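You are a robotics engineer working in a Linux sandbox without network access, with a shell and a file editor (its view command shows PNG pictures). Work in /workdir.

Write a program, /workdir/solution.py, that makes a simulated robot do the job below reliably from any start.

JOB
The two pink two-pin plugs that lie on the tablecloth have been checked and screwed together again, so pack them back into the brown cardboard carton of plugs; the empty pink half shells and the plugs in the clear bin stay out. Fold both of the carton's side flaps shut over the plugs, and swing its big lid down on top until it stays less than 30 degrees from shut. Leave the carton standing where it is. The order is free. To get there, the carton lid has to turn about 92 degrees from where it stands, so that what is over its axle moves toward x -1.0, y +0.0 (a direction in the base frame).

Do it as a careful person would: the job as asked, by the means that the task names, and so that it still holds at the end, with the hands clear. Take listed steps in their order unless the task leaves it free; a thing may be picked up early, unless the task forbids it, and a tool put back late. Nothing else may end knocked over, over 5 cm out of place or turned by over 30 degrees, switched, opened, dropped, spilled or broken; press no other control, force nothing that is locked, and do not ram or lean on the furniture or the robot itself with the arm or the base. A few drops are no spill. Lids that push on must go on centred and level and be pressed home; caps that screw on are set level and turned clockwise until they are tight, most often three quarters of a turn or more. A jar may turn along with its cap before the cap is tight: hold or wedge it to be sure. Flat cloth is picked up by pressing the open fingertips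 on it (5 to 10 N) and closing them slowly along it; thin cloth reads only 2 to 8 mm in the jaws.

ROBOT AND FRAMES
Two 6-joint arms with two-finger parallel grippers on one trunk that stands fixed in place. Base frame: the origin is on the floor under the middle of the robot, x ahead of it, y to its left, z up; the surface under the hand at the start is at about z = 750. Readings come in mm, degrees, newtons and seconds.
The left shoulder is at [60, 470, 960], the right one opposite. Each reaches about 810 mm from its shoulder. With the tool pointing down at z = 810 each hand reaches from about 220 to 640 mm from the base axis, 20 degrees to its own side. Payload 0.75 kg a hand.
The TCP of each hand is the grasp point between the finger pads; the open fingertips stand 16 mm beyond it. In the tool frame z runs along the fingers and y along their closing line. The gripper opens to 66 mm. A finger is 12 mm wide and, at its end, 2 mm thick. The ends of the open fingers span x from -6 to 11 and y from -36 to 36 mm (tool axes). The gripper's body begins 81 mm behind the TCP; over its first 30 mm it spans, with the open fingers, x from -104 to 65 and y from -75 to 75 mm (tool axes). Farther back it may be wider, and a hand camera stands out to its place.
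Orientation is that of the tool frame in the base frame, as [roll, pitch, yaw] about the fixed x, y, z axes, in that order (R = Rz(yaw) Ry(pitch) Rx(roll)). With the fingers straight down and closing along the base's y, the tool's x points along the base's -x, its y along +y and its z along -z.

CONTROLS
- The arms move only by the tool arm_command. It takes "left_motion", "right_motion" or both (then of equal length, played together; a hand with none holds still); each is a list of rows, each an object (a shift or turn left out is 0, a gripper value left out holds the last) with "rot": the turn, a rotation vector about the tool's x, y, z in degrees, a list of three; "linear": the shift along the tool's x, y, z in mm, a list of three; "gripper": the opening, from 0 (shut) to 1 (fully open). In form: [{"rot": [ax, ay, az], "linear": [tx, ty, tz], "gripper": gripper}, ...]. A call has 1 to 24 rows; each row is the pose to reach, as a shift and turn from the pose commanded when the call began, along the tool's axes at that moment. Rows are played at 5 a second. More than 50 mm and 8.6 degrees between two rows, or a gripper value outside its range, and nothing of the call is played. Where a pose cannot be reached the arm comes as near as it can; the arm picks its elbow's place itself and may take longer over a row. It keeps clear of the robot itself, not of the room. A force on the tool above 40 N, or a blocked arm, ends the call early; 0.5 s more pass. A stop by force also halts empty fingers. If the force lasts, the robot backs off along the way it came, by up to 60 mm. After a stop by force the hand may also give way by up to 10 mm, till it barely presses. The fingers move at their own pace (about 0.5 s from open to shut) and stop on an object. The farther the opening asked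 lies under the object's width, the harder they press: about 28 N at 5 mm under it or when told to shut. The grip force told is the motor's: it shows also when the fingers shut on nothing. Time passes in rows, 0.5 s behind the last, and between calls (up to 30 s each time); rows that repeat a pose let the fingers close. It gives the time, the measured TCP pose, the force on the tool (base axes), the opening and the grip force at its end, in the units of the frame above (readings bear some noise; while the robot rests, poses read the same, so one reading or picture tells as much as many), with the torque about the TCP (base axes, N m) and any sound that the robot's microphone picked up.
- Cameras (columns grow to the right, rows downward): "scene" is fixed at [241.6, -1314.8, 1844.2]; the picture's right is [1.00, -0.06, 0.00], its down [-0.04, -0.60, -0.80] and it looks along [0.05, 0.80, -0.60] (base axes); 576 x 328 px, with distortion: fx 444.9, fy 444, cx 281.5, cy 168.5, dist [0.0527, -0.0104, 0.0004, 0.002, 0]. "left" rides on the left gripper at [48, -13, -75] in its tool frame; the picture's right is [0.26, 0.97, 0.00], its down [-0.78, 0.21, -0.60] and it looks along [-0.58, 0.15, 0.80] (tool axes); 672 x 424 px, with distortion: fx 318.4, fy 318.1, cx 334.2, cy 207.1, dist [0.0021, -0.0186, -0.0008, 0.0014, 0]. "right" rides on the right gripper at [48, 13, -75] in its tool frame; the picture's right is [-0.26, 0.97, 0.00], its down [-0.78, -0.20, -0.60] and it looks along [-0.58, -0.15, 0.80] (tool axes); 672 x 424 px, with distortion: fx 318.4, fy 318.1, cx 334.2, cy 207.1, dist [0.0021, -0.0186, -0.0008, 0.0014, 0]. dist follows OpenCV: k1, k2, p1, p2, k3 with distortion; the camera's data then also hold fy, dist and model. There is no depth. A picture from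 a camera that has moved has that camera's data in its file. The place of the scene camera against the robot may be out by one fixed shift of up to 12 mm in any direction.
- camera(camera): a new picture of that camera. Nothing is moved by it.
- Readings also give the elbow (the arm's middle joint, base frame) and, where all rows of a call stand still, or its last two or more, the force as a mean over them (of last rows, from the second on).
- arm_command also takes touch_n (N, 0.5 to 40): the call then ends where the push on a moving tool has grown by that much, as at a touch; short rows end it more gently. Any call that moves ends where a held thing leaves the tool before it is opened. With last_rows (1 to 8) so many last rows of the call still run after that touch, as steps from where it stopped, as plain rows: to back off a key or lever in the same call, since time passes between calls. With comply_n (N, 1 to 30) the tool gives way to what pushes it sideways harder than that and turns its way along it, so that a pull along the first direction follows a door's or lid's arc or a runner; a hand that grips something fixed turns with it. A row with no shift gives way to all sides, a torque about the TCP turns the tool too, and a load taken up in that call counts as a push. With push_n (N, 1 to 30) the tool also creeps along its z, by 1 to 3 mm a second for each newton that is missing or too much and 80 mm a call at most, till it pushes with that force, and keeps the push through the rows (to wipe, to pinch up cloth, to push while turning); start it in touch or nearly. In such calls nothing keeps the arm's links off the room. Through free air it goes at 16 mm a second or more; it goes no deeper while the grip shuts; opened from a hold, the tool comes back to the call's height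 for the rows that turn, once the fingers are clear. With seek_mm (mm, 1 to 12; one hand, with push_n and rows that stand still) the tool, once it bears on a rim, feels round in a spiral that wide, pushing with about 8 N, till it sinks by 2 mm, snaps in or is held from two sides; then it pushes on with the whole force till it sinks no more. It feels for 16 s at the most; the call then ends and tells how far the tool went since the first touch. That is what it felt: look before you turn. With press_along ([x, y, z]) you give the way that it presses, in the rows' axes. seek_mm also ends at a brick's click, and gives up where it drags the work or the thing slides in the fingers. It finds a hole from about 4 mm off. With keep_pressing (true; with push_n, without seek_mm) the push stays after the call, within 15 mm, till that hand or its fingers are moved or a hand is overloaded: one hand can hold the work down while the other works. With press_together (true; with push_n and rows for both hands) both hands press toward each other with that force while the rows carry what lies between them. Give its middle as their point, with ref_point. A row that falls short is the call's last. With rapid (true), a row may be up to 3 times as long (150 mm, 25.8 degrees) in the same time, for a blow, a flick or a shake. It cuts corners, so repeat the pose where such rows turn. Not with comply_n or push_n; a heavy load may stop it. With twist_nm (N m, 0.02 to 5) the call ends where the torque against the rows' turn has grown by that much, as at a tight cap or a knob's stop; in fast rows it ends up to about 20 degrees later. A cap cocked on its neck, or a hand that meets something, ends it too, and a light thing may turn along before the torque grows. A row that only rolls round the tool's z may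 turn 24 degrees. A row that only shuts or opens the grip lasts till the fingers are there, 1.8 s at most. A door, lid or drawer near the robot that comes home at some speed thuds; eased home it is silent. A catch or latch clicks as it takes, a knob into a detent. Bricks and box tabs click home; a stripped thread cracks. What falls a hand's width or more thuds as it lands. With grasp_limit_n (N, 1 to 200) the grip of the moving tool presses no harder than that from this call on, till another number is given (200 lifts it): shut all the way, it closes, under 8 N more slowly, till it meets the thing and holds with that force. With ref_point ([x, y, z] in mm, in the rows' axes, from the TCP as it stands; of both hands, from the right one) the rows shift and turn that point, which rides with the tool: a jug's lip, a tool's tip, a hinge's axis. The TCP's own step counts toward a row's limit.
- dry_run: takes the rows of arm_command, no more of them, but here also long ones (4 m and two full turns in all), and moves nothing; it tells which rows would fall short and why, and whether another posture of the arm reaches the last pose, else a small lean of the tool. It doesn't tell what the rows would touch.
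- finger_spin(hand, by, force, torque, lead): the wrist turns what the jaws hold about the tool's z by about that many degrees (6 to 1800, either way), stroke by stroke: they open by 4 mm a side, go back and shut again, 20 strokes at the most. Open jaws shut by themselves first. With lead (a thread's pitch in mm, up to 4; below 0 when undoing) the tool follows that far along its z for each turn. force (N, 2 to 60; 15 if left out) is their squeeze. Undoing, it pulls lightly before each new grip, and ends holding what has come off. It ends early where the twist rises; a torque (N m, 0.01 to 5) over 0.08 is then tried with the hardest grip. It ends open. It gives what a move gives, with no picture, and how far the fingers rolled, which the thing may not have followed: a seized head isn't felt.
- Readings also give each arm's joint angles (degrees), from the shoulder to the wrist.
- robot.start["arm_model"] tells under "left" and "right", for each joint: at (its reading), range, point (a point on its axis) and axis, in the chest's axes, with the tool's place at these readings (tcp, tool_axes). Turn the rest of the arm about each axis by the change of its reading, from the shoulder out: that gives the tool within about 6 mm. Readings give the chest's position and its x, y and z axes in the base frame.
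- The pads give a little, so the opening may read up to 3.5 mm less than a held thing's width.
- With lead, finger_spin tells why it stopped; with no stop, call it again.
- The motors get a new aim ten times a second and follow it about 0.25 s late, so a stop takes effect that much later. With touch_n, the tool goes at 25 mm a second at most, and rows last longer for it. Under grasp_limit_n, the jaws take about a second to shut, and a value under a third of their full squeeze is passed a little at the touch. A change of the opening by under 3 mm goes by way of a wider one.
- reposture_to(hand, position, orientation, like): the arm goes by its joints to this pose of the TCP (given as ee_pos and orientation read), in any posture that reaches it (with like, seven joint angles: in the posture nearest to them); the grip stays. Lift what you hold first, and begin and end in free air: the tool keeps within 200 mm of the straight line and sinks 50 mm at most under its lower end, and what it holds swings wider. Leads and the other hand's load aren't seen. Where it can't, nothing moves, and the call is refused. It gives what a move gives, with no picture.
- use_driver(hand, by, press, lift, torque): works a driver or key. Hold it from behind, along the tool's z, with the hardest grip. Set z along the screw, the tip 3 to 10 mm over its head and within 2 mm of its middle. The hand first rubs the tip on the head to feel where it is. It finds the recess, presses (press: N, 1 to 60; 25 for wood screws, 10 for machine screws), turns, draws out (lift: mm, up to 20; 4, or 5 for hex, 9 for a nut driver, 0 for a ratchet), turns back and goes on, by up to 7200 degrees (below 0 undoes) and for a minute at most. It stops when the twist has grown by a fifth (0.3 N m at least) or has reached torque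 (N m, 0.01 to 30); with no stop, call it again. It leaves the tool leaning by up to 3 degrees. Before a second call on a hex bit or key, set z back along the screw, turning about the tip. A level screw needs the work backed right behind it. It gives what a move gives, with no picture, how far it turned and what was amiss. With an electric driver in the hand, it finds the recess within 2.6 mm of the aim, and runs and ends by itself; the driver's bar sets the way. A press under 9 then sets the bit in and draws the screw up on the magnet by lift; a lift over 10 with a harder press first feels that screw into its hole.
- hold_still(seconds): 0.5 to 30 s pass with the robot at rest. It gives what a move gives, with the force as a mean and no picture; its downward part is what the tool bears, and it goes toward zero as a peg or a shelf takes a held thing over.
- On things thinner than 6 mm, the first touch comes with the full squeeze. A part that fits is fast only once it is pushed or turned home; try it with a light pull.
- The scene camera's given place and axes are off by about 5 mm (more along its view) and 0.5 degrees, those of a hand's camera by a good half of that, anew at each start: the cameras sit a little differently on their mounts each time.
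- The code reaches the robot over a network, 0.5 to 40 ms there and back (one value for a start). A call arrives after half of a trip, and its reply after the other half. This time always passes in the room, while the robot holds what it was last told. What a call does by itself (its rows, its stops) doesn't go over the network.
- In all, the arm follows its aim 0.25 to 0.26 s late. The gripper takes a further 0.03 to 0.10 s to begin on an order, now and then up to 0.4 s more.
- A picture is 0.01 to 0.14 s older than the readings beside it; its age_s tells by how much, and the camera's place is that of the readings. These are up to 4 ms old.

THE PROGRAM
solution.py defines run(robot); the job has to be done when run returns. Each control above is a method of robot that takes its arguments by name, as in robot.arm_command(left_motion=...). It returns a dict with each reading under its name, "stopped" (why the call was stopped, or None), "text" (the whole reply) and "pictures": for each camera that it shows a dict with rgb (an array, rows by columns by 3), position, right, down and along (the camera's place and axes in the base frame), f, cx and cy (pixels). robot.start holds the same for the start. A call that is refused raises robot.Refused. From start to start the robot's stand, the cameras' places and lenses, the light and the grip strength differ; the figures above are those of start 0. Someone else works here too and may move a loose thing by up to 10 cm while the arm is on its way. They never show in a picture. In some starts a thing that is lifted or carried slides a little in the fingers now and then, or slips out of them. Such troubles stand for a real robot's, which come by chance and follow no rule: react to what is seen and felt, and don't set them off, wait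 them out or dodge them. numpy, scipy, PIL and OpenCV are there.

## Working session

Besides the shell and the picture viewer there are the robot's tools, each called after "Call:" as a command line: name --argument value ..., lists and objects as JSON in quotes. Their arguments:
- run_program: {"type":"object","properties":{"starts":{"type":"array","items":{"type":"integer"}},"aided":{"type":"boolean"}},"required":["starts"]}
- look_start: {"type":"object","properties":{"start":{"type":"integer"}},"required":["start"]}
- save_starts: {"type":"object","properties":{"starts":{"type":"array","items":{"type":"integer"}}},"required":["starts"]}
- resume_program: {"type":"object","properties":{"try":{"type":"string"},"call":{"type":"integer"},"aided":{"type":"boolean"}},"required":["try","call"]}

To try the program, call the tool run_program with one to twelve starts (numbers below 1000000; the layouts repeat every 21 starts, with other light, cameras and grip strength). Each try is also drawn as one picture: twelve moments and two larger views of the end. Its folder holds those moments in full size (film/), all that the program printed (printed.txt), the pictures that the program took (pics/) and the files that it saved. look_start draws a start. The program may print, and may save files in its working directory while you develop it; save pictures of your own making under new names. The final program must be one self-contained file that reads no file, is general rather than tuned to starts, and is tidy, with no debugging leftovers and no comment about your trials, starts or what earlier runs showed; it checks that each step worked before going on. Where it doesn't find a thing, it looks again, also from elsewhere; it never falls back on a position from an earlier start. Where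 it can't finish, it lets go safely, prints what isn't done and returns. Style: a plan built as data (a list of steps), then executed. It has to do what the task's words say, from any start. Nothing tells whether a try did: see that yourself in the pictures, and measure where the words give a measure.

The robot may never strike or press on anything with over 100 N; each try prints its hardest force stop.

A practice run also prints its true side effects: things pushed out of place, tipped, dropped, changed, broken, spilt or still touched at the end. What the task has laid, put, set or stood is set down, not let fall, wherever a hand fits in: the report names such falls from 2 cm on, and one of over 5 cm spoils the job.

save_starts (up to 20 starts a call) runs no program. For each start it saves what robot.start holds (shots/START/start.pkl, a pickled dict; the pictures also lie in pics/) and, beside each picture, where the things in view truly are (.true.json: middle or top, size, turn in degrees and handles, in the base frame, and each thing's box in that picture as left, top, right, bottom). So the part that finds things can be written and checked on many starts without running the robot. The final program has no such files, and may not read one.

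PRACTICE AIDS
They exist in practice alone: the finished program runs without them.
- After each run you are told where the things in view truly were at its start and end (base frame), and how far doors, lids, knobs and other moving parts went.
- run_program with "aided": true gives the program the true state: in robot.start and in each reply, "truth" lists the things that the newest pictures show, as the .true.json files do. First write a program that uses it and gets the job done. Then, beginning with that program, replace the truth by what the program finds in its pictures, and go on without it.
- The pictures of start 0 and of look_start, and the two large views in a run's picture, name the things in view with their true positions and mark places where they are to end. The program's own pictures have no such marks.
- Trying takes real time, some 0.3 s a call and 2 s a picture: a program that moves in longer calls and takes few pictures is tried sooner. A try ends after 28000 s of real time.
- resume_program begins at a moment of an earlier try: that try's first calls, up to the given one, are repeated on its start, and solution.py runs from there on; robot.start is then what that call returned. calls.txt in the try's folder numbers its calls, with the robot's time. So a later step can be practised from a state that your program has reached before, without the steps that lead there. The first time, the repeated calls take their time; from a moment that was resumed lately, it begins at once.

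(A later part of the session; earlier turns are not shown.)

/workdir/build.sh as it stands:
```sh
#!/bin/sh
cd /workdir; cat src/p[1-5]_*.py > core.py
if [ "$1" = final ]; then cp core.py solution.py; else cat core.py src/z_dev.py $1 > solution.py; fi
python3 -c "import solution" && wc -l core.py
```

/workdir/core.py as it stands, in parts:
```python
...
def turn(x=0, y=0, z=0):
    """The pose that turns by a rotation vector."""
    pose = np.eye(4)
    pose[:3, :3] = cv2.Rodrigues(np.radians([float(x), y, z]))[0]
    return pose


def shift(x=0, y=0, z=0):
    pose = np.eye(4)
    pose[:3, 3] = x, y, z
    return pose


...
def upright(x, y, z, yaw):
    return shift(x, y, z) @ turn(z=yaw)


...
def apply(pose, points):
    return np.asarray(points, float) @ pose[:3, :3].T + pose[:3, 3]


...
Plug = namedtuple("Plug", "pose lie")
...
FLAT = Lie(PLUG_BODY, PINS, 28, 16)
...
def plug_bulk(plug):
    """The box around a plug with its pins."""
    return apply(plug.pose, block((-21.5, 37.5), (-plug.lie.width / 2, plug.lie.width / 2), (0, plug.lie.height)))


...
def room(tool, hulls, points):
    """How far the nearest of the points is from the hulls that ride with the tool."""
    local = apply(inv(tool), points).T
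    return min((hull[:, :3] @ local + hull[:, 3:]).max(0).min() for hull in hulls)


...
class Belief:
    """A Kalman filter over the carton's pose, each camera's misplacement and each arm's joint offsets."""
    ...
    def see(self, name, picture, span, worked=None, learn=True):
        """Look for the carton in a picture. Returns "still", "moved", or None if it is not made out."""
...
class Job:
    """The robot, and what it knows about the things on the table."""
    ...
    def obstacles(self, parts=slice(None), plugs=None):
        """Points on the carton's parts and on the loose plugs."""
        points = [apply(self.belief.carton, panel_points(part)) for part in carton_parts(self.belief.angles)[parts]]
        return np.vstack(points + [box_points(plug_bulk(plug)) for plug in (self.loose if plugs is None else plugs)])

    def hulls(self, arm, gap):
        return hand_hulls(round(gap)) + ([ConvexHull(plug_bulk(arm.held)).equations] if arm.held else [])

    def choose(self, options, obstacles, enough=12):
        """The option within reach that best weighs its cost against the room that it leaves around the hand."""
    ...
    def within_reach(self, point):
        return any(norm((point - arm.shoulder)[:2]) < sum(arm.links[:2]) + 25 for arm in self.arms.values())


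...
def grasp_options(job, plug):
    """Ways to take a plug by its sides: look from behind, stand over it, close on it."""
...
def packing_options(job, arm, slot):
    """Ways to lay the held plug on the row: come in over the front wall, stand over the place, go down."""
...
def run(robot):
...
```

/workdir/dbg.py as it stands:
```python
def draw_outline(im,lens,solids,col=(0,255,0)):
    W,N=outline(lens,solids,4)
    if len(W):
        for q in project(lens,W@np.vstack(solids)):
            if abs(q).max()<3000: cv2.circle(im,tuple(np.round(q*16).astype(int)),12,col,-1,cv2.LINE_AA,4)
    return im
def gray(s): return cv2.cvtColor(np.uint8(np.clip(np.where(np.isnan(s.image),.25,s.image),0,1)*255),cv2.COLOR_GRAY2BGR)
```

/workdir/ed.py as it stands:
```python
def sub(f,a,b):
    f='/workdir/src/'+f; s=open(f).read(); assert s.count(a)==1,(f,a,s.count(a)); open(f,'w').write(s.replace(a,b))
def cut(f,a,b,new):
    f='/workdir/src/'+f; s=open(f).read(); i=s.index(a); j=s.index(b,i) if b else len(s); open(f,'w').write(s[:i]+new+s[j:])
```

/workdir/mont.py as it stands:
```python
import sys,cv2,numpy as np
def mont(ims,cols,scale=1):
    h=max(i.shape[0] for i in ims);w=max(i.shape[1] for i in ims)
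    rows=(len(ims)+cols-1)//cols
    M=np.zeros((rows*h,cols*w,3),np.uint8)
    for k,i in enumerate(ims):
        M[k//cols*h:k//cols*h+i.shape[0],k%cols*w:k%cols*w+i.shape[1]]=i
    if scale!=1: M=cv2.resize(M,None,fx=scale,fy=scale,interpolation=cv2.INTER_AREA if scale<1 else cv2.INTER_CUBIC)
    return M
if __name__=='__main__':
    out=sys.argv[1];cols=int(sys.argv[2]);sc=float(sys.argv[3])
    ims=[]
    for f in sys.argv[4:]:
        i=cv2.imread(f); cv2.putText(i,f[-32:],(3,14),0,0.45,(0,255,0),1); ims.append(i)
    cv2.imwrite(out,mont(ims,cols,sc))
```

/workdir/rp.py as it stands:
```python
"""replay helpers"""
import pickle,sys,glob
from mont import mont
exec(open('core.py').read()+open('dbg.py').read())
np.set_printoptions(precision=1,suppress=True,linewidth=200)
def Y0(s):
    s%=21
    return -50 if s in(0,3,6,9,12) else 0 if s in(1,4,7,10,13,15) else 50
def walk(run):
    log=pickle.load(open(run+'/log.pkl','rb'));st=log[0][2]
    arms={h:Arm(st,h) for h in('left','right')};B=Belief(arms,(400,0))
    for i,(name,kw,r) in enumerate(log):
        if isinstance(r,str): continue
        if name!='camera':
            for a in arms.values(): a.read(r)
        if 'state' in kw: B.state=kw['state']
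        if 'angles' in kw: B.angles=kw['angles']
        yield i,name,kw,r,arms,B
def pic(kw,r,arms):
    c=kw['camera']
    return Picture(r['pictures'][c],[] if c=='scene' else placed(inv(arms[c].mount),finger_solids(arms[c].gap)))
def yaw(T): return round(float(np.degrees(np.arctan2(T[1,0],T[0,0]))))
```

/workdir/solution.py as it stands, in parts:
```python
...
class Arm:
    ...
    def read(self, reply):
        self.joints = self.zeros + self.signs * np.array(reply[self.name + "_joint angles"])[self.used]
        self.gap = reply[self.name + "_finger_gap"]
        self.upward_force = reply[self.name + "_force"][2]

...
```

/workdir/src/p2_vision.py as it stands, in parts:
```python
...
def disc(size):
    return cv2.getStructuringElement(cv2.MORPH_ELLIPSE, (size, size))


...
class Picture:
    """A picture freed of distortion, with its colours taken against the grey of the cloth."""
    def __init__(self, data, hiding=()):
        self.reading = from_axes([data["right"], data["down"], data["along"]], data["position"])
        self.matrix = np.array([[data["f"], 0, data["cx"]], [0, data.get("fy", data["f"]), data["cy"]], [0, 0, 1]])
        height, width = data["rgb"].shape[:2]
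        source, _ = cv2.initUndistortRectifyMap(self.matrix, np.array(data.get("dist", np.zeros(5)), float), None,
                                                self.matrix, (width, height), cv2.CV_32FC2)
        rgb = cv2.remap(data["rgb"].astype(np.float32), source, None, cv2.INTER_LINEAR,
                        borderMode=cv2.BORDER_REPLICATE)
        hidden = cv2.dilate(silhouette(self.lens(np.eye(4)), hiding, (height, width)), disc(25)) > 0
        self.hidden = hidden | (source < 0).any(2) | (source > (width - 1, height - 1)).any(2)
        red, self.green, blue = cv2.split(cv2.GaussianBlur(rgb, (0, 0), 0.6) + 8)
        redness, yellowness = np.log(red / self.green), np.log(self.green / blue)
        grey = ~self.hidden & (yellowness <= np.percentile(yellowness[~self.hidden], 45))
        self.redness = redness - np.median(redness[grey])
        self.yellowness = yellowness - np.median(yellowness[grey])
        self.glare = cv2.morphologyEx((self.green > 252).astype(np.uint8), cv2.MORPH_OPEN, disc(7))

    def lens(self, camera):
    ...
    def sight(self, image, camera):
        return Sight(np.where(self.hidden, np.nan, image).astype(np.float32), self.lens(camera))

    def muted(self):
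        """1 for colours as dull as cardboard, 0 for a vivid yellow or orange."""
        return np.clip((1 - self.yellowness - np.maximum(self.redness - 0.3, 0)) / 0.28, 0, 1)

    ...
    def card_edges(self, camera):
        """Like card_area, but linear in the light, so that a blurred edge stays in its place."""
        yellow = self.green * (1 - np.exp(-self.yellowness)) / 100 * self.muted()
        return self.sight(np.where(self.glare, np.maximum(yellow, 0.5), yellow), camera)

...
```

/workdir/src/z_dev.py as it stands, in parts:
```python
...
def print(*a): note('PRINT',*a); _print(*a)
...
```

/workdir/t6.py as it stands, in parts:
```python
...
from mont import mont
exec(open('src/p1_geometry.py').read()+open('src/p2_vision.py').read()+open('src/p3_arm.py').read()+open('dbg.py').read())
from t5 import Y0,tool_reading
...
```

View /workdir/v/a.png

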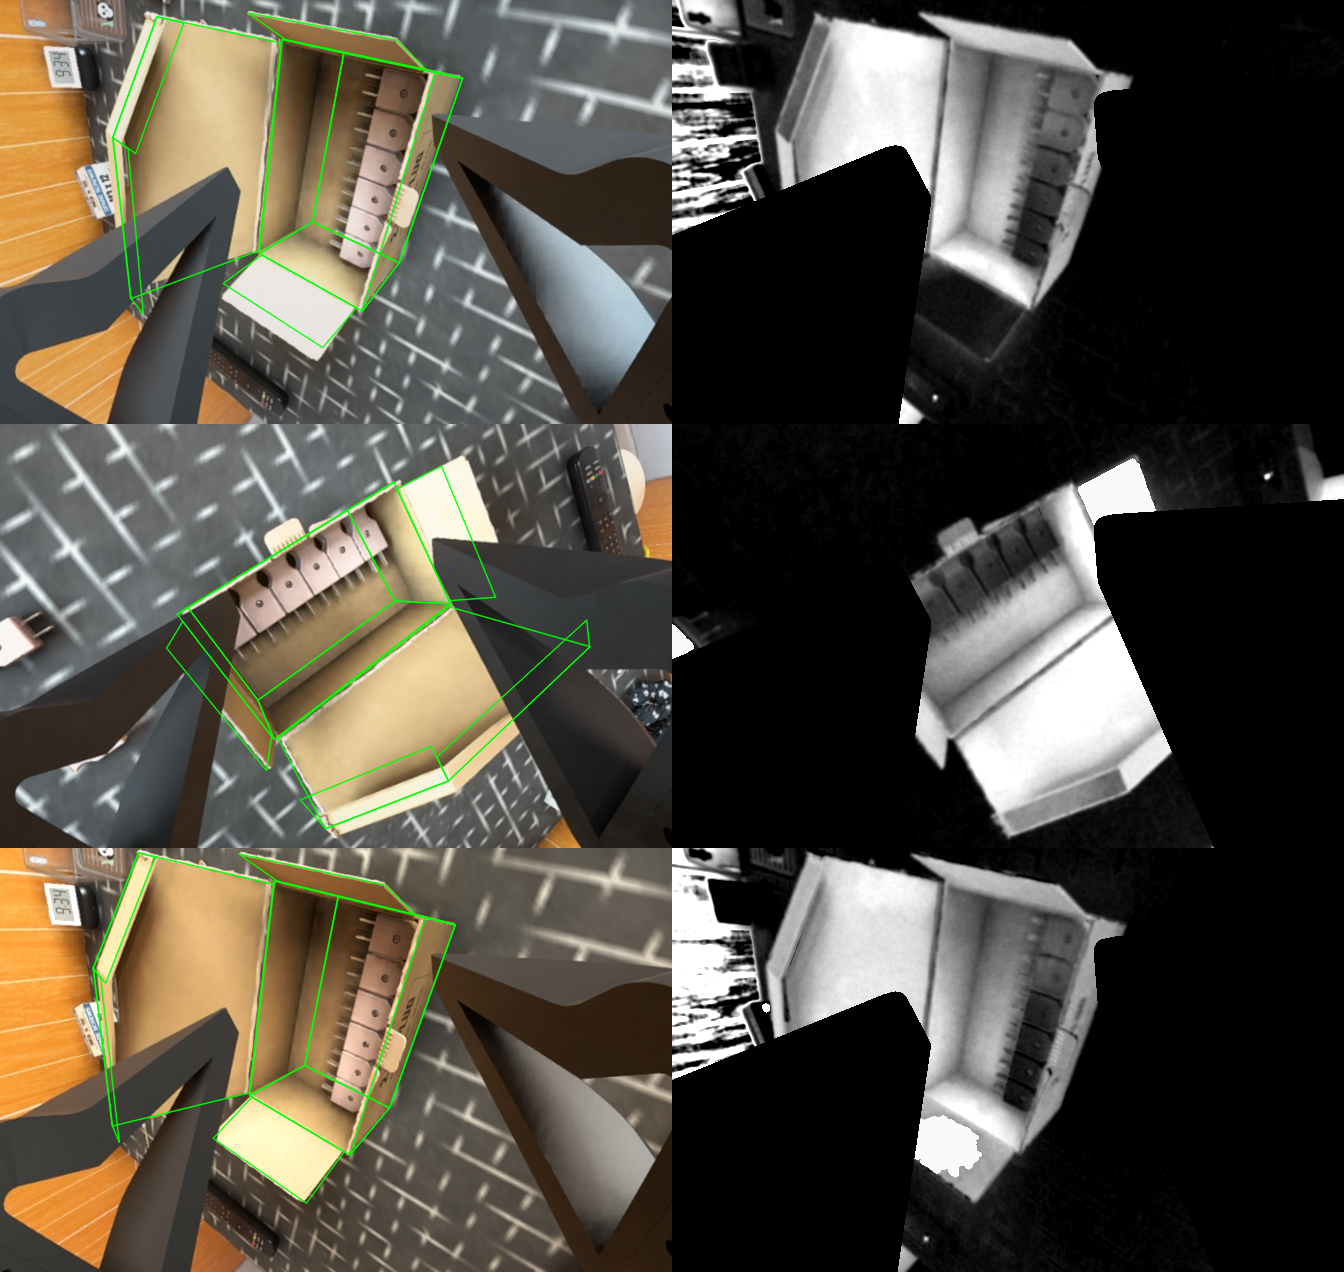

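```bash
cd /workdir; cat > t20.py <<'E'
import os;os.environ['OMP_NUM_THREADS']='1';os.environ['OPENBLAS_NUM_THREADS']='1'
from rp import *
from multiprocessing import Pool
cv2.setNumThreads(1)
MODE=[None]
def glare(self):
    if MODE[0] is None: return 0*self.green
    a,b,k=MODE[0]
    return np.clip((cv2.morphologyEx(self.green,cv2.MORPH_OPEN,disc(9))-a)/(b-a),0,1)
def ce(self,cam):
    return self.sight(np.maximum(self.green*(1-np.exp(-self.yellowness))/100*self.muted(),glare(self)*MODE[0][2] if MODE[0] else -9),cam)
def ca(self,cam):
    return self.sight(np.maximum(np.clip((self.yellowness-0.12)/0.14,0,1)*self.muted(),glare(self)),cam)
Picture.card_edges=ce;Picture.card_area=ca
K={}
_fo=fit_outline
def fo(*a): K['f']=_fo(*a);return K['f']
import rp;rp.fit_outline=fo
_w=Belief.weigh
def w(*a): r=_w(*a);K['s'].append(r[2]);return r
Belief.weigh=w
def one(run):
    out=[]
    for mode in eval(sys.argv[1]):
        MODE[0]=mode
        B2=None;res=[];ang=[];sur=[]
        for i,name,kw,r,arms,B in walk(run):
            if B2 is None: B2=Belief(arms,(400,0))
            if 'found' in kw: break
            if name=='camera' and 'result' in kw:
                K['s']=[]
                p=pic(kw,r,arms);x=B2.see(kw['camera'],p,400 if i==1 else 130)
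                res.append(K['f'].share if x=='still' else -1 if x is None else -2);ang.append(B2.angles.copy());sur+=K['s'][:1]
        res=np.array(res);ang=np.array(ang)
        out.append(f'| n{(res==-1).sum()} m{(res==-2).sum()} q{res[res>0].mean():.2f} s{max(sur):3.0f} dev{abs(ang-[103.2,105.4,106.6]).max(0).astype(int)}')
    return f'{run[5:]:16} '+' '.join(out)
if __name__=='__main__':
    runs=[r for r in sorted(glob.glob('runs/01[0-5]_*')) if len(sys.argv)<3 or r.split('start')[1] in sys.argv[2:]]
    with Pool(2) as P:
        for l in P.imap(one,runs): print(l,flush=True)
E
timeout 575 python3 t20.py "[None,(200,235,.4),(180,235,.4),(190,240,.25)]" 22 24 25 28 381902 32 35 38 39 41 44 46 49 50
```

```text
010_start22      | n0 m0 q0.91 s 20 dev[3 4 4] | n0 m0 q0.90 s 18 dev[4 4 3] | n0 m0 q0.89 s 17 dev[4 4 3] | n0 m0 q0.90 s 18 dev[4 4 4]
011_start24      | n0 m0 q0.90 s 10 dev[3 4 4] | n0 m0 q0.90 s 10 dev[3 4 3] | n0 m0 q0.89 s 11 dev[2 4 3] | n0 m0 q0.90 s  9 dev[3 4 3]
011_start25      | n0 m0 q0.92 s 11 dev[6 5 4] | n0 m0 q0.91 s 12 dev[5 5 4] | n0 m0 q0.91 s 12 dev[5 4 4] | n0 m0 q0.91 s 12 dev[5 4 4]
011_start28      | n0 m0 q0.91 s 14 dev[4 4 6] | n0 m0 q0.91 s 12 dev[4 4 3] | n0 m0 q0.91 s 12 dev[4 5 3] | n0 m0 q0.91 s 12 dev[4 4 3]
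012_start381902  | n0 m0 q0.90 s 21 dev[4 4 3] | n0 m0 q0.90 s 21 dev[5 5 3] | n0 m0 q0.90 s 21 dev[5 5 3] | n0 m0 q0.90 s 21 dev[4 4 3]
013_start32      | n0 m0 q0.92 s 15 dev[4 3 4] | n0 m0 q0.90 s 11 dev[4 4 4] | n0 m0 q0.90 s 12 dev[4 4 3] | n0 m0 q0.91 s 11 dev[4 3 3]
013_start35      | n0 m0 q0.91 s 13 dev[4 4 4] | n0 m0 q0.90 s 13 dev[4 4 4] | n0 m0 q0.90 s 13 dev[4 4 4] | n0 m0 q0.90 s 13 dev[4 4 4]
014_start38      | n0 m0 q0.92 s 18 dev[4 4 5] | n0 m0 q0.91 s 18 dev[3 4 4] | n0 m0 q0.90 s 18 dev[4 4 4] | n0 m0 q0.91 s 18 dev[3 4 5]
014_start39      | n0 m0 q0.89 s 16 dev[ 6 14  3] | n0 m0 q0.89 s 18 dev[8 5 2] | n0 m0 q0.88 s 17 dev[7 5 2] | n0 m0 q0.89 s 19 dev[5 5 2]
014_start41      | n0 m0 q0.92 s  8 dev[5 4 4] | n0 m0 q0.92 s  8 dev[4 4 4] | n0 m0 q0.91 s  9 dev[4 4 3] | n0 m0 q0.92 s  8 dev[4 5 4]
014_start44      | n0 m0 q0.92 s 13 dev[4 4 4] | n0 m0 q0.91 s 14 dev[4 4 4] | n0 m0 q0.91 s 15 dev[5 4 4] | n0 m0 q0.92 s 13 dev[4 4 4]
015_start46      | n0 m0 q0.92 s 16 dev[3 4 2] | n0 m0 q0.92 s 16 dev[3 5 2] | n0 m0 q0.92 s 14 dev[3 5 3] | n0 m0 q0.92 s 16 dev[3 5 2]
015_start49      | n0 m0 q0.92 s 18 dev[3 3 2] | n0 m0 q0.91 s 17 dev[3 3 2] | n0 m0 q0.91 s 17 dev[3 3 2] | n0 m0 q0.91 s 17 dev[3 3 2]
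015_start50      | n1 m0 q0.87 s130 dev[ 3 20  4] | n0 m0 q0.88 s 13 dev[3 5 2] | n0 m0 q0.87 s 12 dev[3 5 2] | n0 m0 q0.88 s 12 dev[3 7 2]
```

```bash
cd /workdir; python3 - <<'E'
from ed import *
sub('p2_vision.py','''        self.glare = cv2.morphologyEx((self.green > 252).astype(np.uint8), cv2.MORPH_OPEN, disc(7))
''','''        self.glare = np.clip((cv2.morphologyEx(self.green, cv2.MORPH_OPEN, disc(9)) - 195) / 40, 0, 1)
''')
sub('p2_vision.py','''np.where(self.glare, np.maximum(yellow, 0.5), yellow)''','''np.maximum(yellow, self.glare / 3)''')
E
./build.sh; awk 'length>120{print FILENAME": "FNR": "length}' src/p[1-5]*.py; timeout 575 python3 t19.py
```

```text
1037 core.py
010_start21      ['0/-1', '0/-1', '15/-1'] []
010_start22      ['0/-1', '0/-1', '17/-1'] []
010_start23      ['0/-1', '0/-1', '17/-1'] []
011_start24      ['0/-1', '0/-1', '15/-1'] []
011_start25      ['0/-1', '0/-1', '17/-1'] []
011_start26      ['0/-1', '0/-1', '17/-1'] []
011_start27      ['0/-1', '0/-1', '15/-1'] []
011_start28      ['0/-1', '0/-1', '17/-1'] []
011_start29      ['0/-1', '0/-1', '17/-1'] []
011_start30      ['0/-1', '0/-1', '15/-1'] []
011_start31      ['0/-1', '0/-1', '17/-1'] []
012_start250118  ['0/-1', '0/-1', '17/-1'] []
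012_start381902  ['0/-1', '0/-1', '17/-1'] []
012_start512777  ['0/-1', '0/-1', '17/-1'] []
012_start648230  ['0/-1', '0/-1', '17/-1'] []
012_start70413   ['0/-1', '0/-1', '15/-1'] []
012_start903551  ['0/-1', '0/-1', '17/-1'] []
013_start32      ['0/0', '0/0', '17/17'] []
013_start33      ['0/0', '0/0', '15/15'] []
013_start34      ['0/0', '0/0', '15/15'] []
013_start35      ['0/0', '0/0', '16/16'] []
013_start36      ['0/0', '0/0', '17/17'] []
013_start37      ['0/0', '0/0', '17/17'] []
014_start38      ['0/0', '0/0', '17/17'] []
014_start39      ['0/0', '0/0', '17/17'] []
014_start40      ['0/0', '0/0', '17/17'] []
014_start41      ['0/0', '0/0', '17/17'] []
014_start43      ['0/0', '0/0', '17/17'] []
014_start44      ['0/0', '0/0', '17/17'] []
015_start45      ['0/0', '0/0', '16/16'] []
015_start46      ['0/0', '0/0', '17/17'] []
015_start47      ['0/0', '0/0', '17/17'] []
015_start48      ['0/0', '0/0', '15/15'] []
015_start49      ['0/0', '0/0', '17/17'] []
015_start50      ['0/0', '0/0', '17/17'] []
```

```bash
cd /workdir; sed -n '/== fold the narrow/,$p' runs/015_start45/notes.txt | cut -c1-170; tail -25 runs/015_start45/calls.txt | cut -c1-200
```

```text
== fold the narrow flap
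choose right cost 1.2 gap 0 room 23.1 tip(C) [ -9.  -64.5  86. ] z [0.31, 0.25, -0.92] bend 85
#103 grip right 0 -> 0.0
      truth {'narrow': 103.2, 'wide f': 105.4, 'lid': 106.6, 'lock t': 165.1}[[510.0, -50.0, 843.0]][([428.0, -81.0, 815.0], -91.0, 0), ([435.0, -28.0, 815.0], -91.0, 0)]
#104 t177 travel right tip [ 438.  -190.1  914.5] err [-3.4 -1.6 -3.1] q [ 36  68  93  -1  41 -47] F [-1.2, 0.9, 6.2]
#105 see left still q0.98 n232 [0.3 0.3] C [450.5 -50.9 750.7   0. ] ang [102.8 111.5 106.1] off [-1.5  0.1  0.1  4.9  0.4 -1.6] {'learn': False}
#106 t178 line right tip [ 441.3 -188.6  872.9] err [-0.1 -0.2  0.2] q [ 36  63  96   0  34 -48] F [2.4, 2.7, 6.6]
      truth {'narrow': 25.4, 'wide f': 105.4, 'lid': 106.7, 'lock t': 165.1}[[510.0, -50.0, 843.0]][([428.0, -81.0, 815.0], -91.0, 0), ([435.0, -28.0, 815.0], -91.0, 0)]
#107 t182 line right tip [ 439.6 -115.2  853.3] err [-1.8  0.1 -1.4] q [ 44  54  85  -5  35 -37] F [-12.0, -11.7, 1.3]
  #108 STOP None ['heard: thud']
      truth {'narrow': -0.0, 'wide f': 105.4, 'lid': 106.7, 'lock t': 165.1}[[511.0, -50.0, 843.0]][([428.0, -81.0, 815.0], -91.0, 0), ([435.0, -28.0, 815.0], -91.0, 0)]
#108 t185 line right tip [ 441.3 -113.5  843.8] err [-0.3  1.7  7.1] q [ 44  53  86  -5  33 -37] F [-1.2, 0.0, 12.7]
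      truth {'narrow': -0.0, 'wide f': 105.4, 'lid': 106.7, 'lock t': 165.1}[[511.0, -50.0, 843.0]][([428.0, -81.0, 815.0], -91.0, 0), ([435.0, -28.0, 815.0], -90.0, 0)]
#109 t187 line right tip [ 441.4 -115.6  893. ] err [ 0.  -0.2 -3.7] q [ 44  57  82  -5  42 -38] F [-1.8, -1.9, -9.9]
      truth {'narrow': -0.0, 'wide f': 105.4, 'lid': 106.7, 'lock t': 165.1}[[511.0, -50.0, 843.0]][([435.0, -28.0, 815.0], -90.0, 0), ([428.0, -81.0, 815.0], -91.0, 0)]
#110 t190 travel right tip [ 296.  -233.  1058.2] err [-2.1 -0.5  0.5] q [ 42  92  92   4  78 -14] F [10.3, 10.5, 4.6]
#111 grip right 66 -> 66.1
#112 see right still q0.98 n241 [1.  0.9] C [450.7 -50.3 750.6  -0. ] ang [  0.  109.6 106.6] off [-0.2 -0.2 -0.1  1.7  0.3 -4.7] {'worked': 0}
== fold the wide flap
choose left cost 1.2 gap 0 room 29.6 tip(C) [-9.  64.5 86. ] z [0.31, -0.25, -0.92] bend 62
#113 grip left 0 -> 0.2
#114 t195 travel left tip [440.3  90.4 914.5] err [-1.2  3.  -3. ] q [-45  56  75  -1  48  41] F [-1.3, 1.0, 4.2]
#115 see right still q0.98 n241 [0.7 0.7] C [450.7 -50.3 750.6  -0. ] ang [  0.  109.6 106.6] off [-0.2 -0.2 -0.1  1.7  0.3 -4.7] {'learn': False}
#116 t197 line left tip [441.8  84.4 874.7] err [ 0.1 -2.8  2.1] q [-45  52  78  -1  41  40] F [2.8, -1.8, 7.2]
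      truth {'narrow': -0.0, 'wide f': 17.6, 'lid': 106.7, 'lock t': 165.1}[[511.0, -50.0, 843.0]][([435.0, -28.0, 815.0], -90.0, 0), ([428.0, -81.0, 815.0], -91.0, 0)]
#117 t200 line left tip [442.8  10.3 857.2] err [ 1.  -3.9  2.6] q [-51  40  61   3  47  32] F [-15.0, 17.4, -0.1]
  #118 STOP None ['heard: thud']
      truth {'narrow': -0.0, 'wide f': -0.0, 'lid': 106.7, 'lock t': 165.1}[[511.0, -50.0, 843.0]][([435.0, -29.0, 815.0], -91.0, 0), ([428.0, -82.0, 815.0], -91.0, 0)]
#118 t204 line left tip [443.7   8.1 847.9] err [ 1.8 -5.9 11.2] q [-51  40  62   3  44  32] F [7.0, -8.9, 15.8]
#119 t206 line left tip [441.6  13.3 890.9] err [ 0.  -1.  -5.6] q [-50  43  58   1  53  34] F [-1.2, 1.8, -9.0]
#120 t209 travel left tip [ 299.2  126.7 1055.6] err [-1.2 -2.9 -3.9] q [-52  77  75  -8  78   8] F [11.6, -14.3, 5.8]
#121 grip left 66 -> 66.0
#122 see left still q0.98 n229 [0.6 0.4] C [450.9 -50.2 750.6  -0. ] ang [  0.   0. 106.] off [-1.5  0.1  0.1  4.9  0.4 -1.5] {'worked': 1}
== shut the lid
choose right cost 17.7 gap 0 room 13.0 tip(C) [-20.7 -30.  107.4] z [0.09, 0.57, -0.82] bend 41
#123 grip right 0 -> 0.0
      truth {'narrow': -0.0, 'wide f': -0.0, 'lid': 106.7, 'lock t': 165.1}[[511.0, -50.0, 843.0]][([428.0, -82.0, 815.0], -91.0, 0), ([435.0, -29.0, 815.0], -91.0, 0)]
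#124 t214 travel right tip [ 562.4 -104.9  961.7] err [ 3.4  0.3 -3.4] q [ 27  38  39  29  69 -63] F [-25.6, -12.2, -5.0]
#125 see left still q0.98 n229 [0.3 0.3] C [450.9 -50.2 750.6  -0. ] ang [  0.   0. 106.] off [-1.5  0.1  0.1  4.9  0.4 -1.5] {'learn': False}
#126 t217 line right tip [558.9 -80.1 906.5] err [-0.2  0.2  1.3] q [ 29  34  42  30  62 -65] F [6.0, 2.0, 6.7]
      truth {'narrow': -0.0, 'wide f': -0.0, 'lid': 20.9, 'lock t': 165.1}[[511.0, -50.0, 843.0]][([428.0, -82.0, 815.0], -91.0, 0), ([435.0, -29.0, 815.0], -91.0, 0)]
#127 t222 line right tip [436.5 -81.  877.7] err [-2.3 -0.7 -4. ] q [ 37  53  82  36  41 -72] F [17.1, 11.4, -3.0]
      truth {'narrow': -0.0, 'wide f': -0.0, 'lid': 13.2, 'lock t': 165.1}[[511.0, -50.0, 843.0]][([428.0, -82.0, 815.0], -91.0, 0), ([435.0, -29.0, 815.0], -91.0, 0)]
#128 t224 line right tip [433.3 -78.3 867.6] err [2.8 1.7 9.5] q [ 37  52  85  40  37 -76] F [5.9, 0.2, 12.0]
      truth {'narrow': -0.0, 'wide f': -0.0, 'lid': 13.3, 'lock t': 165.1}[[511.0, -50.0, 843.0]][([428.0, -82.0, 815.0], -91.0, 0), ([435.0, -29.0, 815.0], -91.0, 0)]
#129 t226 line right tip [426.2 -80.2 912.8] err [-4.   0.1 -5. ] q [ 38  57  82  33  44 -67] F [-0.3, -0.6, -9.7]
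      truth {'narrow': -0.0, 'wide f': -0.0, 'lid': 13.3, 'lock t': 165.1}[[511.0, -50.0, 843.0]][([435.0, -29.0, 815.0], -91.0, 0), ([428.0, -82.0, 815.0], -91.0, 0)]
#130 t228 travel right tip [ 295.1 -231.6 1059.9] err [-3.5  0.2  2.3] q [ 42  92  91   4  78 -14] F [11.8, 9.3, 5.1]
#131 grip right 66 -> 65.5
#132 see right still q0.98 n184 [0.6 0.4] C [450.7 -50.5 750.6  -0.1] ang [ 0.   0.  15.6] off [-0.2 -0.2 -0.1  1.7  0.3 -4.7] {'worked': 2}
== move the hands clear
PRINT Done: both plugs are packed, the flaps are folded and the lid is shut.
108 185.3 s arm_command
109 187.0 s arm_command
110 189.6 s arm_command
111 190.9 s arm_command
112 191.0 s camera
113 192.5 s arm_command
114 195.1 s arm_command
115 195.1 s camera
116 196.8 s arm_command
117 200.3 s arm_command
118 204.1 s arm_command
119 206.1 s arm_command
120 208.6 s arm_command
121 210.0 s arm_command
122 210.0 s camera
123 211.6 s arm_command
124 214.5 s arm_command
125 214.6 s camera
126 216.7 s arm_command
127 221.8 s arm_command
128 224.2 s arm_command
129 225.9 s arm_command
130 228.5 s arm_command
131 229.8 s arm_command
132 229.9 s camera
```

```bash
cd /workdir; head -30 t16.py; echo ------; head -40 t11.py; echo -----; head -30 t10.py
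```

```text
from rp import *
PINS=block(np.arange(25,37,1.5),(-6.3,6.3),(5.5,7,8.5))
P={28:PINS,16:apply(shift(0,8,13.7)@turn(x=90),PINS)}
ims=[]
for run in sys.argv[1:]:
  for i,name,kw,r,arms,B in walk(run):
    if 'found' in kw:
        p=pic(kw,r,arms);cam=B.camera(kw['camera'],p.reading);lens=p.lens(cam)
        for q,T,w in kw['found']:
            if q<0.25: continue
            out=[]
            for TT in (T,T@turn(z=180)):
                px=project(lens,apply(TT,P[w]))[None]
                hid=sample(cv2.dilate(silhouette(lens,placed(TT,(FLAT if w==28 else ON_EDGE).solids),p.hidden.shape),disc(5)).astype(np.float32),px)[0]>0
                vals=[sample(np.where(p.hidden,np.nan,im).astype(np.float32),px)[0][~hid] for im in(p.redness,p.yellowness)]
                out.append('vis %.2f red %.2f yel %.2f'%((~hid).mean(),*[np.nanmean(v) if len(v) else 0 for v in vals]))
            print(run[-7:],i,kw['span'],w,round(q,2),yaw(T),' | '.join(out))
------
from rp import *
ims=[]
for s in(3,4):
    c=[]
    for i,name,kw,r,arms,B in walk(f'runs/009_start{s}'):
        if 'last' in kw and kw['camera']=='right':
            p=pic(kw,r,arms);cam=B.camera('right',p.reading);P=np.array([680,Y0(s)-130,758.]);u=project(p.lens(cam),P).astype(int)
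            if 50<u[0]<620 and 50<u[1]<370 and not p.hidden[u[1]-20:u[1]+20,u[0]-20:u[0]+20].any(): c.append((norm(P-cam[:3,3]),r['pictures']['right']['rgb'][u[1]-50:u[1]+50,u[0]-50:u[0]+50,::-1]))
    c.sort(key=lambda a:a[0]);ims+=[cv2.resize(a[1],None,fx=3,fy=3,interpolation=cv2.INTER_CUBIC) for a in c[:3]];print([round(a[0]) for a in c[:3]])
cv2.imwrite('v/a.png',mont(ims,3))
-----
from rp import *
class R: pass
def setup(y0):
    r=R();r.start=pickle.load(open('shots/4/start.pkl','rb'));j=Job(r);j.belief.state[:4]=454,y0,750,0;j.belief.angles[:]=103.2,105.4,106.6;return j
pc=Picture(pickle.load(open('shots/4/start.pkl','rb'))['pictures']['right'],placed(inv(setup(0).arms['right'].mount),finger_solids(66)))
WOB=np.diag([.2]*3+[.8]*3)**2
def info(j,v,row=.07):
    arm=j.arms['right'];B=j.belief
    P=j.viewpoints(arm,apply(B.carton,(0,0,80)),[v],row)
    if not P or room(P[0],j.hulls(arm,66),j.obstacles())<45 or P[0][2,3]<840: return None
    arm.joints=j.joints_for(arm,P[0])
    if arm.joints[2]<20: return None
    cam=P[0]@arm.mount;S=placed(B.carton,carton_solids(B.angles));L=pc.lens(cam);W,N=outline(L,S,4)
    ok=np.isfinite(sample(pc.sight(pc.green,cam).image,project(L,W@np.vstack(S))[None])[0]);W,N=W[ok],N[ok]
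    if ok.sum()<150: return None
    J=slopes(lambda x:(project(L,W@np.vstack(placed(cam@nudge(x)@inv(cam)@B.carton,carton_solids(B.angles+x[6:]))))*N).sum(1),np.zeros(9))
    noise=inv(J.T@J*.7/2.25/2+np.diag(np.array([6,6,6,30,30,30,2.5,2.5,2.5])**-2.))[:6,:6]+WOB
    seen=inv(cam)@B.carton
    M=slopes(lambda x:twist(inv(B.camera('right',cam,x))@upright(*x[:4])@inv(seen)),B.state)
    return M.T@inv(noise)@M
def targets(j):
    arm=j.arms['right'];B=j.belief;out=[]
    for p in(fingertips((-3,10,56),0,24,3),fingertips((-3,-35,56),0,24,0),fingertips((-4,-209,4),90,0,20),fingertips((-104,-209,4),90,0,20)):
        q=j.joints_for(arm,B.carton@p)
        out.append(slopes(lambda x:apply(inv(upright(*x[:4]))@arm.forward(q+x[28:34]),(0,0,16)),B.state))
    return out
V=list(product((250,300,360),(-15,0,25,50,75,100,115),(-15,0,15,32),(-12,0,15,32)))
js=[setup(y) for y in(-50,0,50)];I=[{v:info(j,v) for v in V} for j in js];T=[targets(j) for j in js]
sg=np.array([300,300,3,20]+[.6]*3+[9]*3+([.3]*3+[2.5,2.5,5])*2+[1,.7,.7,2.5,2,3.5]*2)
def err(views,k):
```

```bash
cd /workdir; cat > t21.py <<'E'
import os;os.environ['OMP_NUM_THREADS']='1';os.environ['OPENBLAS_NUM_THREADS']='1'
from rp import *
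from multiprocessing import Pool
class R: pass
def setup(y0):
    r=R();r.start=pickle.load(open('shots/4/start.pkl','rb'));j=Job(r);j.belief.state[:4]=454,y0,750,0;j.belief.angles[:]=103.2,105.4,106.6;return j
def one(seed):
    g=np.random.default_rng(seed);y0=(-50,0,50)[seed%3];j=setup(y0)
    k=int(g.integers(2));P=[upright(x,y0-222,750,90) for x in(350,450)]
    a=g.uniform(0,2*np.pi);d=g.uniform(40,100);yw=g.uniform(-30,30) if g.random()<.6 else g.uniform(-180,180)
    P[k]=shift(d*np.cos(a),d*np.sin(a),0)@P[k]@turn(z=yw)
    plugs=[Plug(p,FLAT) for p in P]
    if norm(P[0][:3,3]-P[1][:3,3])<45: return None
    if apply(inv(j.belief.carton),plug_bulk(plugs[k]))[:,1].max()>-96: return None
    where=f'y0 {y0} at {P[k][:2,3].round()} yaw {yaw(P[k])} rel y {P[k][1,3]-y0:.0f}'
    if not j.within_reach(P[k][:3,3]): return 'OUT '+where
    try: o=j.choose(grasp_options(j,plugs[k]),j.obstacles(plugs=[]))
    except Mishap: return 'NOGRASP '+where
    free=min(room(p,j.hulls(o.arm,o.gap),j.obstacles(plugs=[])) for p in o.poses)
    try: j.choose(grasp_options(j,plugs[k]),j.obstacles(plugs=[plugs[1-k]]));blocked=''
    except Mishap: blocked='BLOCKED by other '
    o.arm.held=Plug(inv(o.poses[-1])@P[k],FLAT)
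    res=[]
    for slot in(24,-28):
        try:
            q=j.choose(packing_options(j,o.arm,slot),j.obstacles(plugs=[]),enough=7);res.append(round(q.cost,1))
        except Mishap: res.append(None)
    if None in res or blocked or free<3 or max(res)>12: return f'{blocked}{where} {o.arm.name} cost {o.cost:.1f} room {free:.1f} pack {res}'
    return 'ok'
if __name__=='__main__':
    with Pool(2) as Pl: r=Pl.map(one,range(150))
    print(r.count('ok'),r.count(None));[print(x) for x in r if x not in('ok',None)]
E
time timeout 570 python3 t21.py
```

```text
130 17
y0 50 at [ 454. -128.] yaw -157 rel y -178 right cost 5.0 room 9.0 pack [13.7, 8.6]
y0 50 at [ 447. -108.] yaw -32 rel y -158 right cost 10.0 room 12.7 pack [12.3, 10.6]
NOGRASP y0 -50 at [ 459. -179.] yaw -171 rel y -129
real	1m8.025s
user	2m13.111s
sys	0m0.150s
```

```bash
cd /workdir; ./build.sh final; python3 - <<'E'
import ast,re,collections
src=open('solution.py').read();t=ast.parse(src)
words=collections.Counter(re.findall(r'[A-Za-z_]\w*',src))
defs=set()
for n in ast.walk(t):
    if isinstance(n,(ast.FunctionDef,ast.ClassDef)): defs.add(n.name)
    if isinstance(n,ast.Name) and isinstance(n.ctx,ast.Store): defs.add(n.id)
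    if isinstance(n,ast.Attribute) and isinstance(n.ctx,ast.Store): defs.add(n.attr)
    if isinstance(n,ast.alias): defs.add(n.asname or n.name)
print('once:',[d for d in defs if words[d]<2])
for f in ast.walk(t):
    if isinstance(f,ast.FunctionDef):
        loads={n.id for n in ast.walk(f) if isinstance(n,ast.Name) and isinstance(n.ctx,ast.Load)}
        st={n.id for n in ast.walk(f) if isinstance(n,ast.Name) and isinstance(n.ctx,ast.Store)}|{a.arg for a in f.args.args}
        u=st-loads-{'_','self'}
        if u: print(f.name,u)
print([ (i+1,len(l)) for i,l in enumerate(src.split('\n')) if len(l)>120])
print(re.findall(r'open\(|pickle|truth|trial\b.*#|start \d',src))
E
grep -n "#" solution.py | grep -v -- "-----" | cut -c1-150; sed -n 170,182p solution.py; tail -c 200 solution.py | cat -A | tail -3
```

```text
1037 core.py
once: ['run']
[]
[]
18:TABLE = 750           # height of the cloth, roughly
19:TIP = 16              # fingertips beyond the TCP
20:OPEN = 66             # widest finger gap
23:# The carton's frame: origin under its middle, the lid's hinge on the +x side.
26:ROW_TOP, ROW_BACK = 53, -11      # top and rear edge of the row of plugs along the front wall
30:STANDING_OPEN = 105   # first guess at the angle of each hinge
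138:# A plug's frame: origin under the middle of its body, the pins toward +x.
180:# An image in which the wanted thing is bright and hidden pixels are NaN, and the 3 x 4 matrix that projects into it.
410:DEAD_BAND = np.array([0.2, 0.85, 0.47, 0.15, 0.2, 0.2])   # how far friction leaves each joint behind its aim
411:SAG = np.array([0, -0.2, 0.08, 0, 0, 0])                  # and where the middle of that band lies
412:BENT = 28             # with a straighter elbow, friction reads as a large force on the tool
559:# Ways to look at a thing: distance, then yaw, lean ahead and lean inward of the hand.
574:        self.loose = []                   # plugs seen on the cloth
575:        self.packed = np.empty((0, 3))    # where packed plugs show in the carton, in its frame
576:        self.unconfirmed = 0              # plugs that left the fingers over the carton and have not been seen since
577:        self.chosen, self.failed = [], []      # end poses of the options picked in this attempt, and in failed ones
699:        arm.aim = arm.aim + (arm.joints - goal) / 2      # rows are relative, so a steady miss is an error of the aim
800:# Where to look for plugs, from the carton's middle.
803:GRASP_AHEAD = 13      # the fingertips' place along a plug, from its middle toward the pins
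804:SLOT_X = -25          # a packed plug's middle, over the row along the front wall
876:    if arm.upward_force > friction + 5:      # pressed on the cloth, the fingers would drag as they shut
938:    stroke = [(-45, 75), (-45, 30), (15, 25), (28, 12), (28, -6)]      # inside the hinge, above the rim


def room(tool, hulls, points):
    """How far the nearest of the points is from the hulls that ride with the tool."""
    local = apply(inv(tool), points).T
    return min((hull[:, :3] @ local + hull[:, 3:]).max(0).min() for hull in hulls)


# ---------------------------------------------------------------- vision

# An image in which the wanted thing is bright and hidden pixels are NaN, and the 3 x 4 matrix that projects into it.
Sight = namedtuple("Sight", "image lens")
Fit = namedtuple("Fit", "values information share count")
            print("Not done:", ", ".join(step.name for step in PLAN[number:-1] or [step]))$
            return$
    print("Done: both plugs are packed, the flaps are folded and the lid is shut.")$
```

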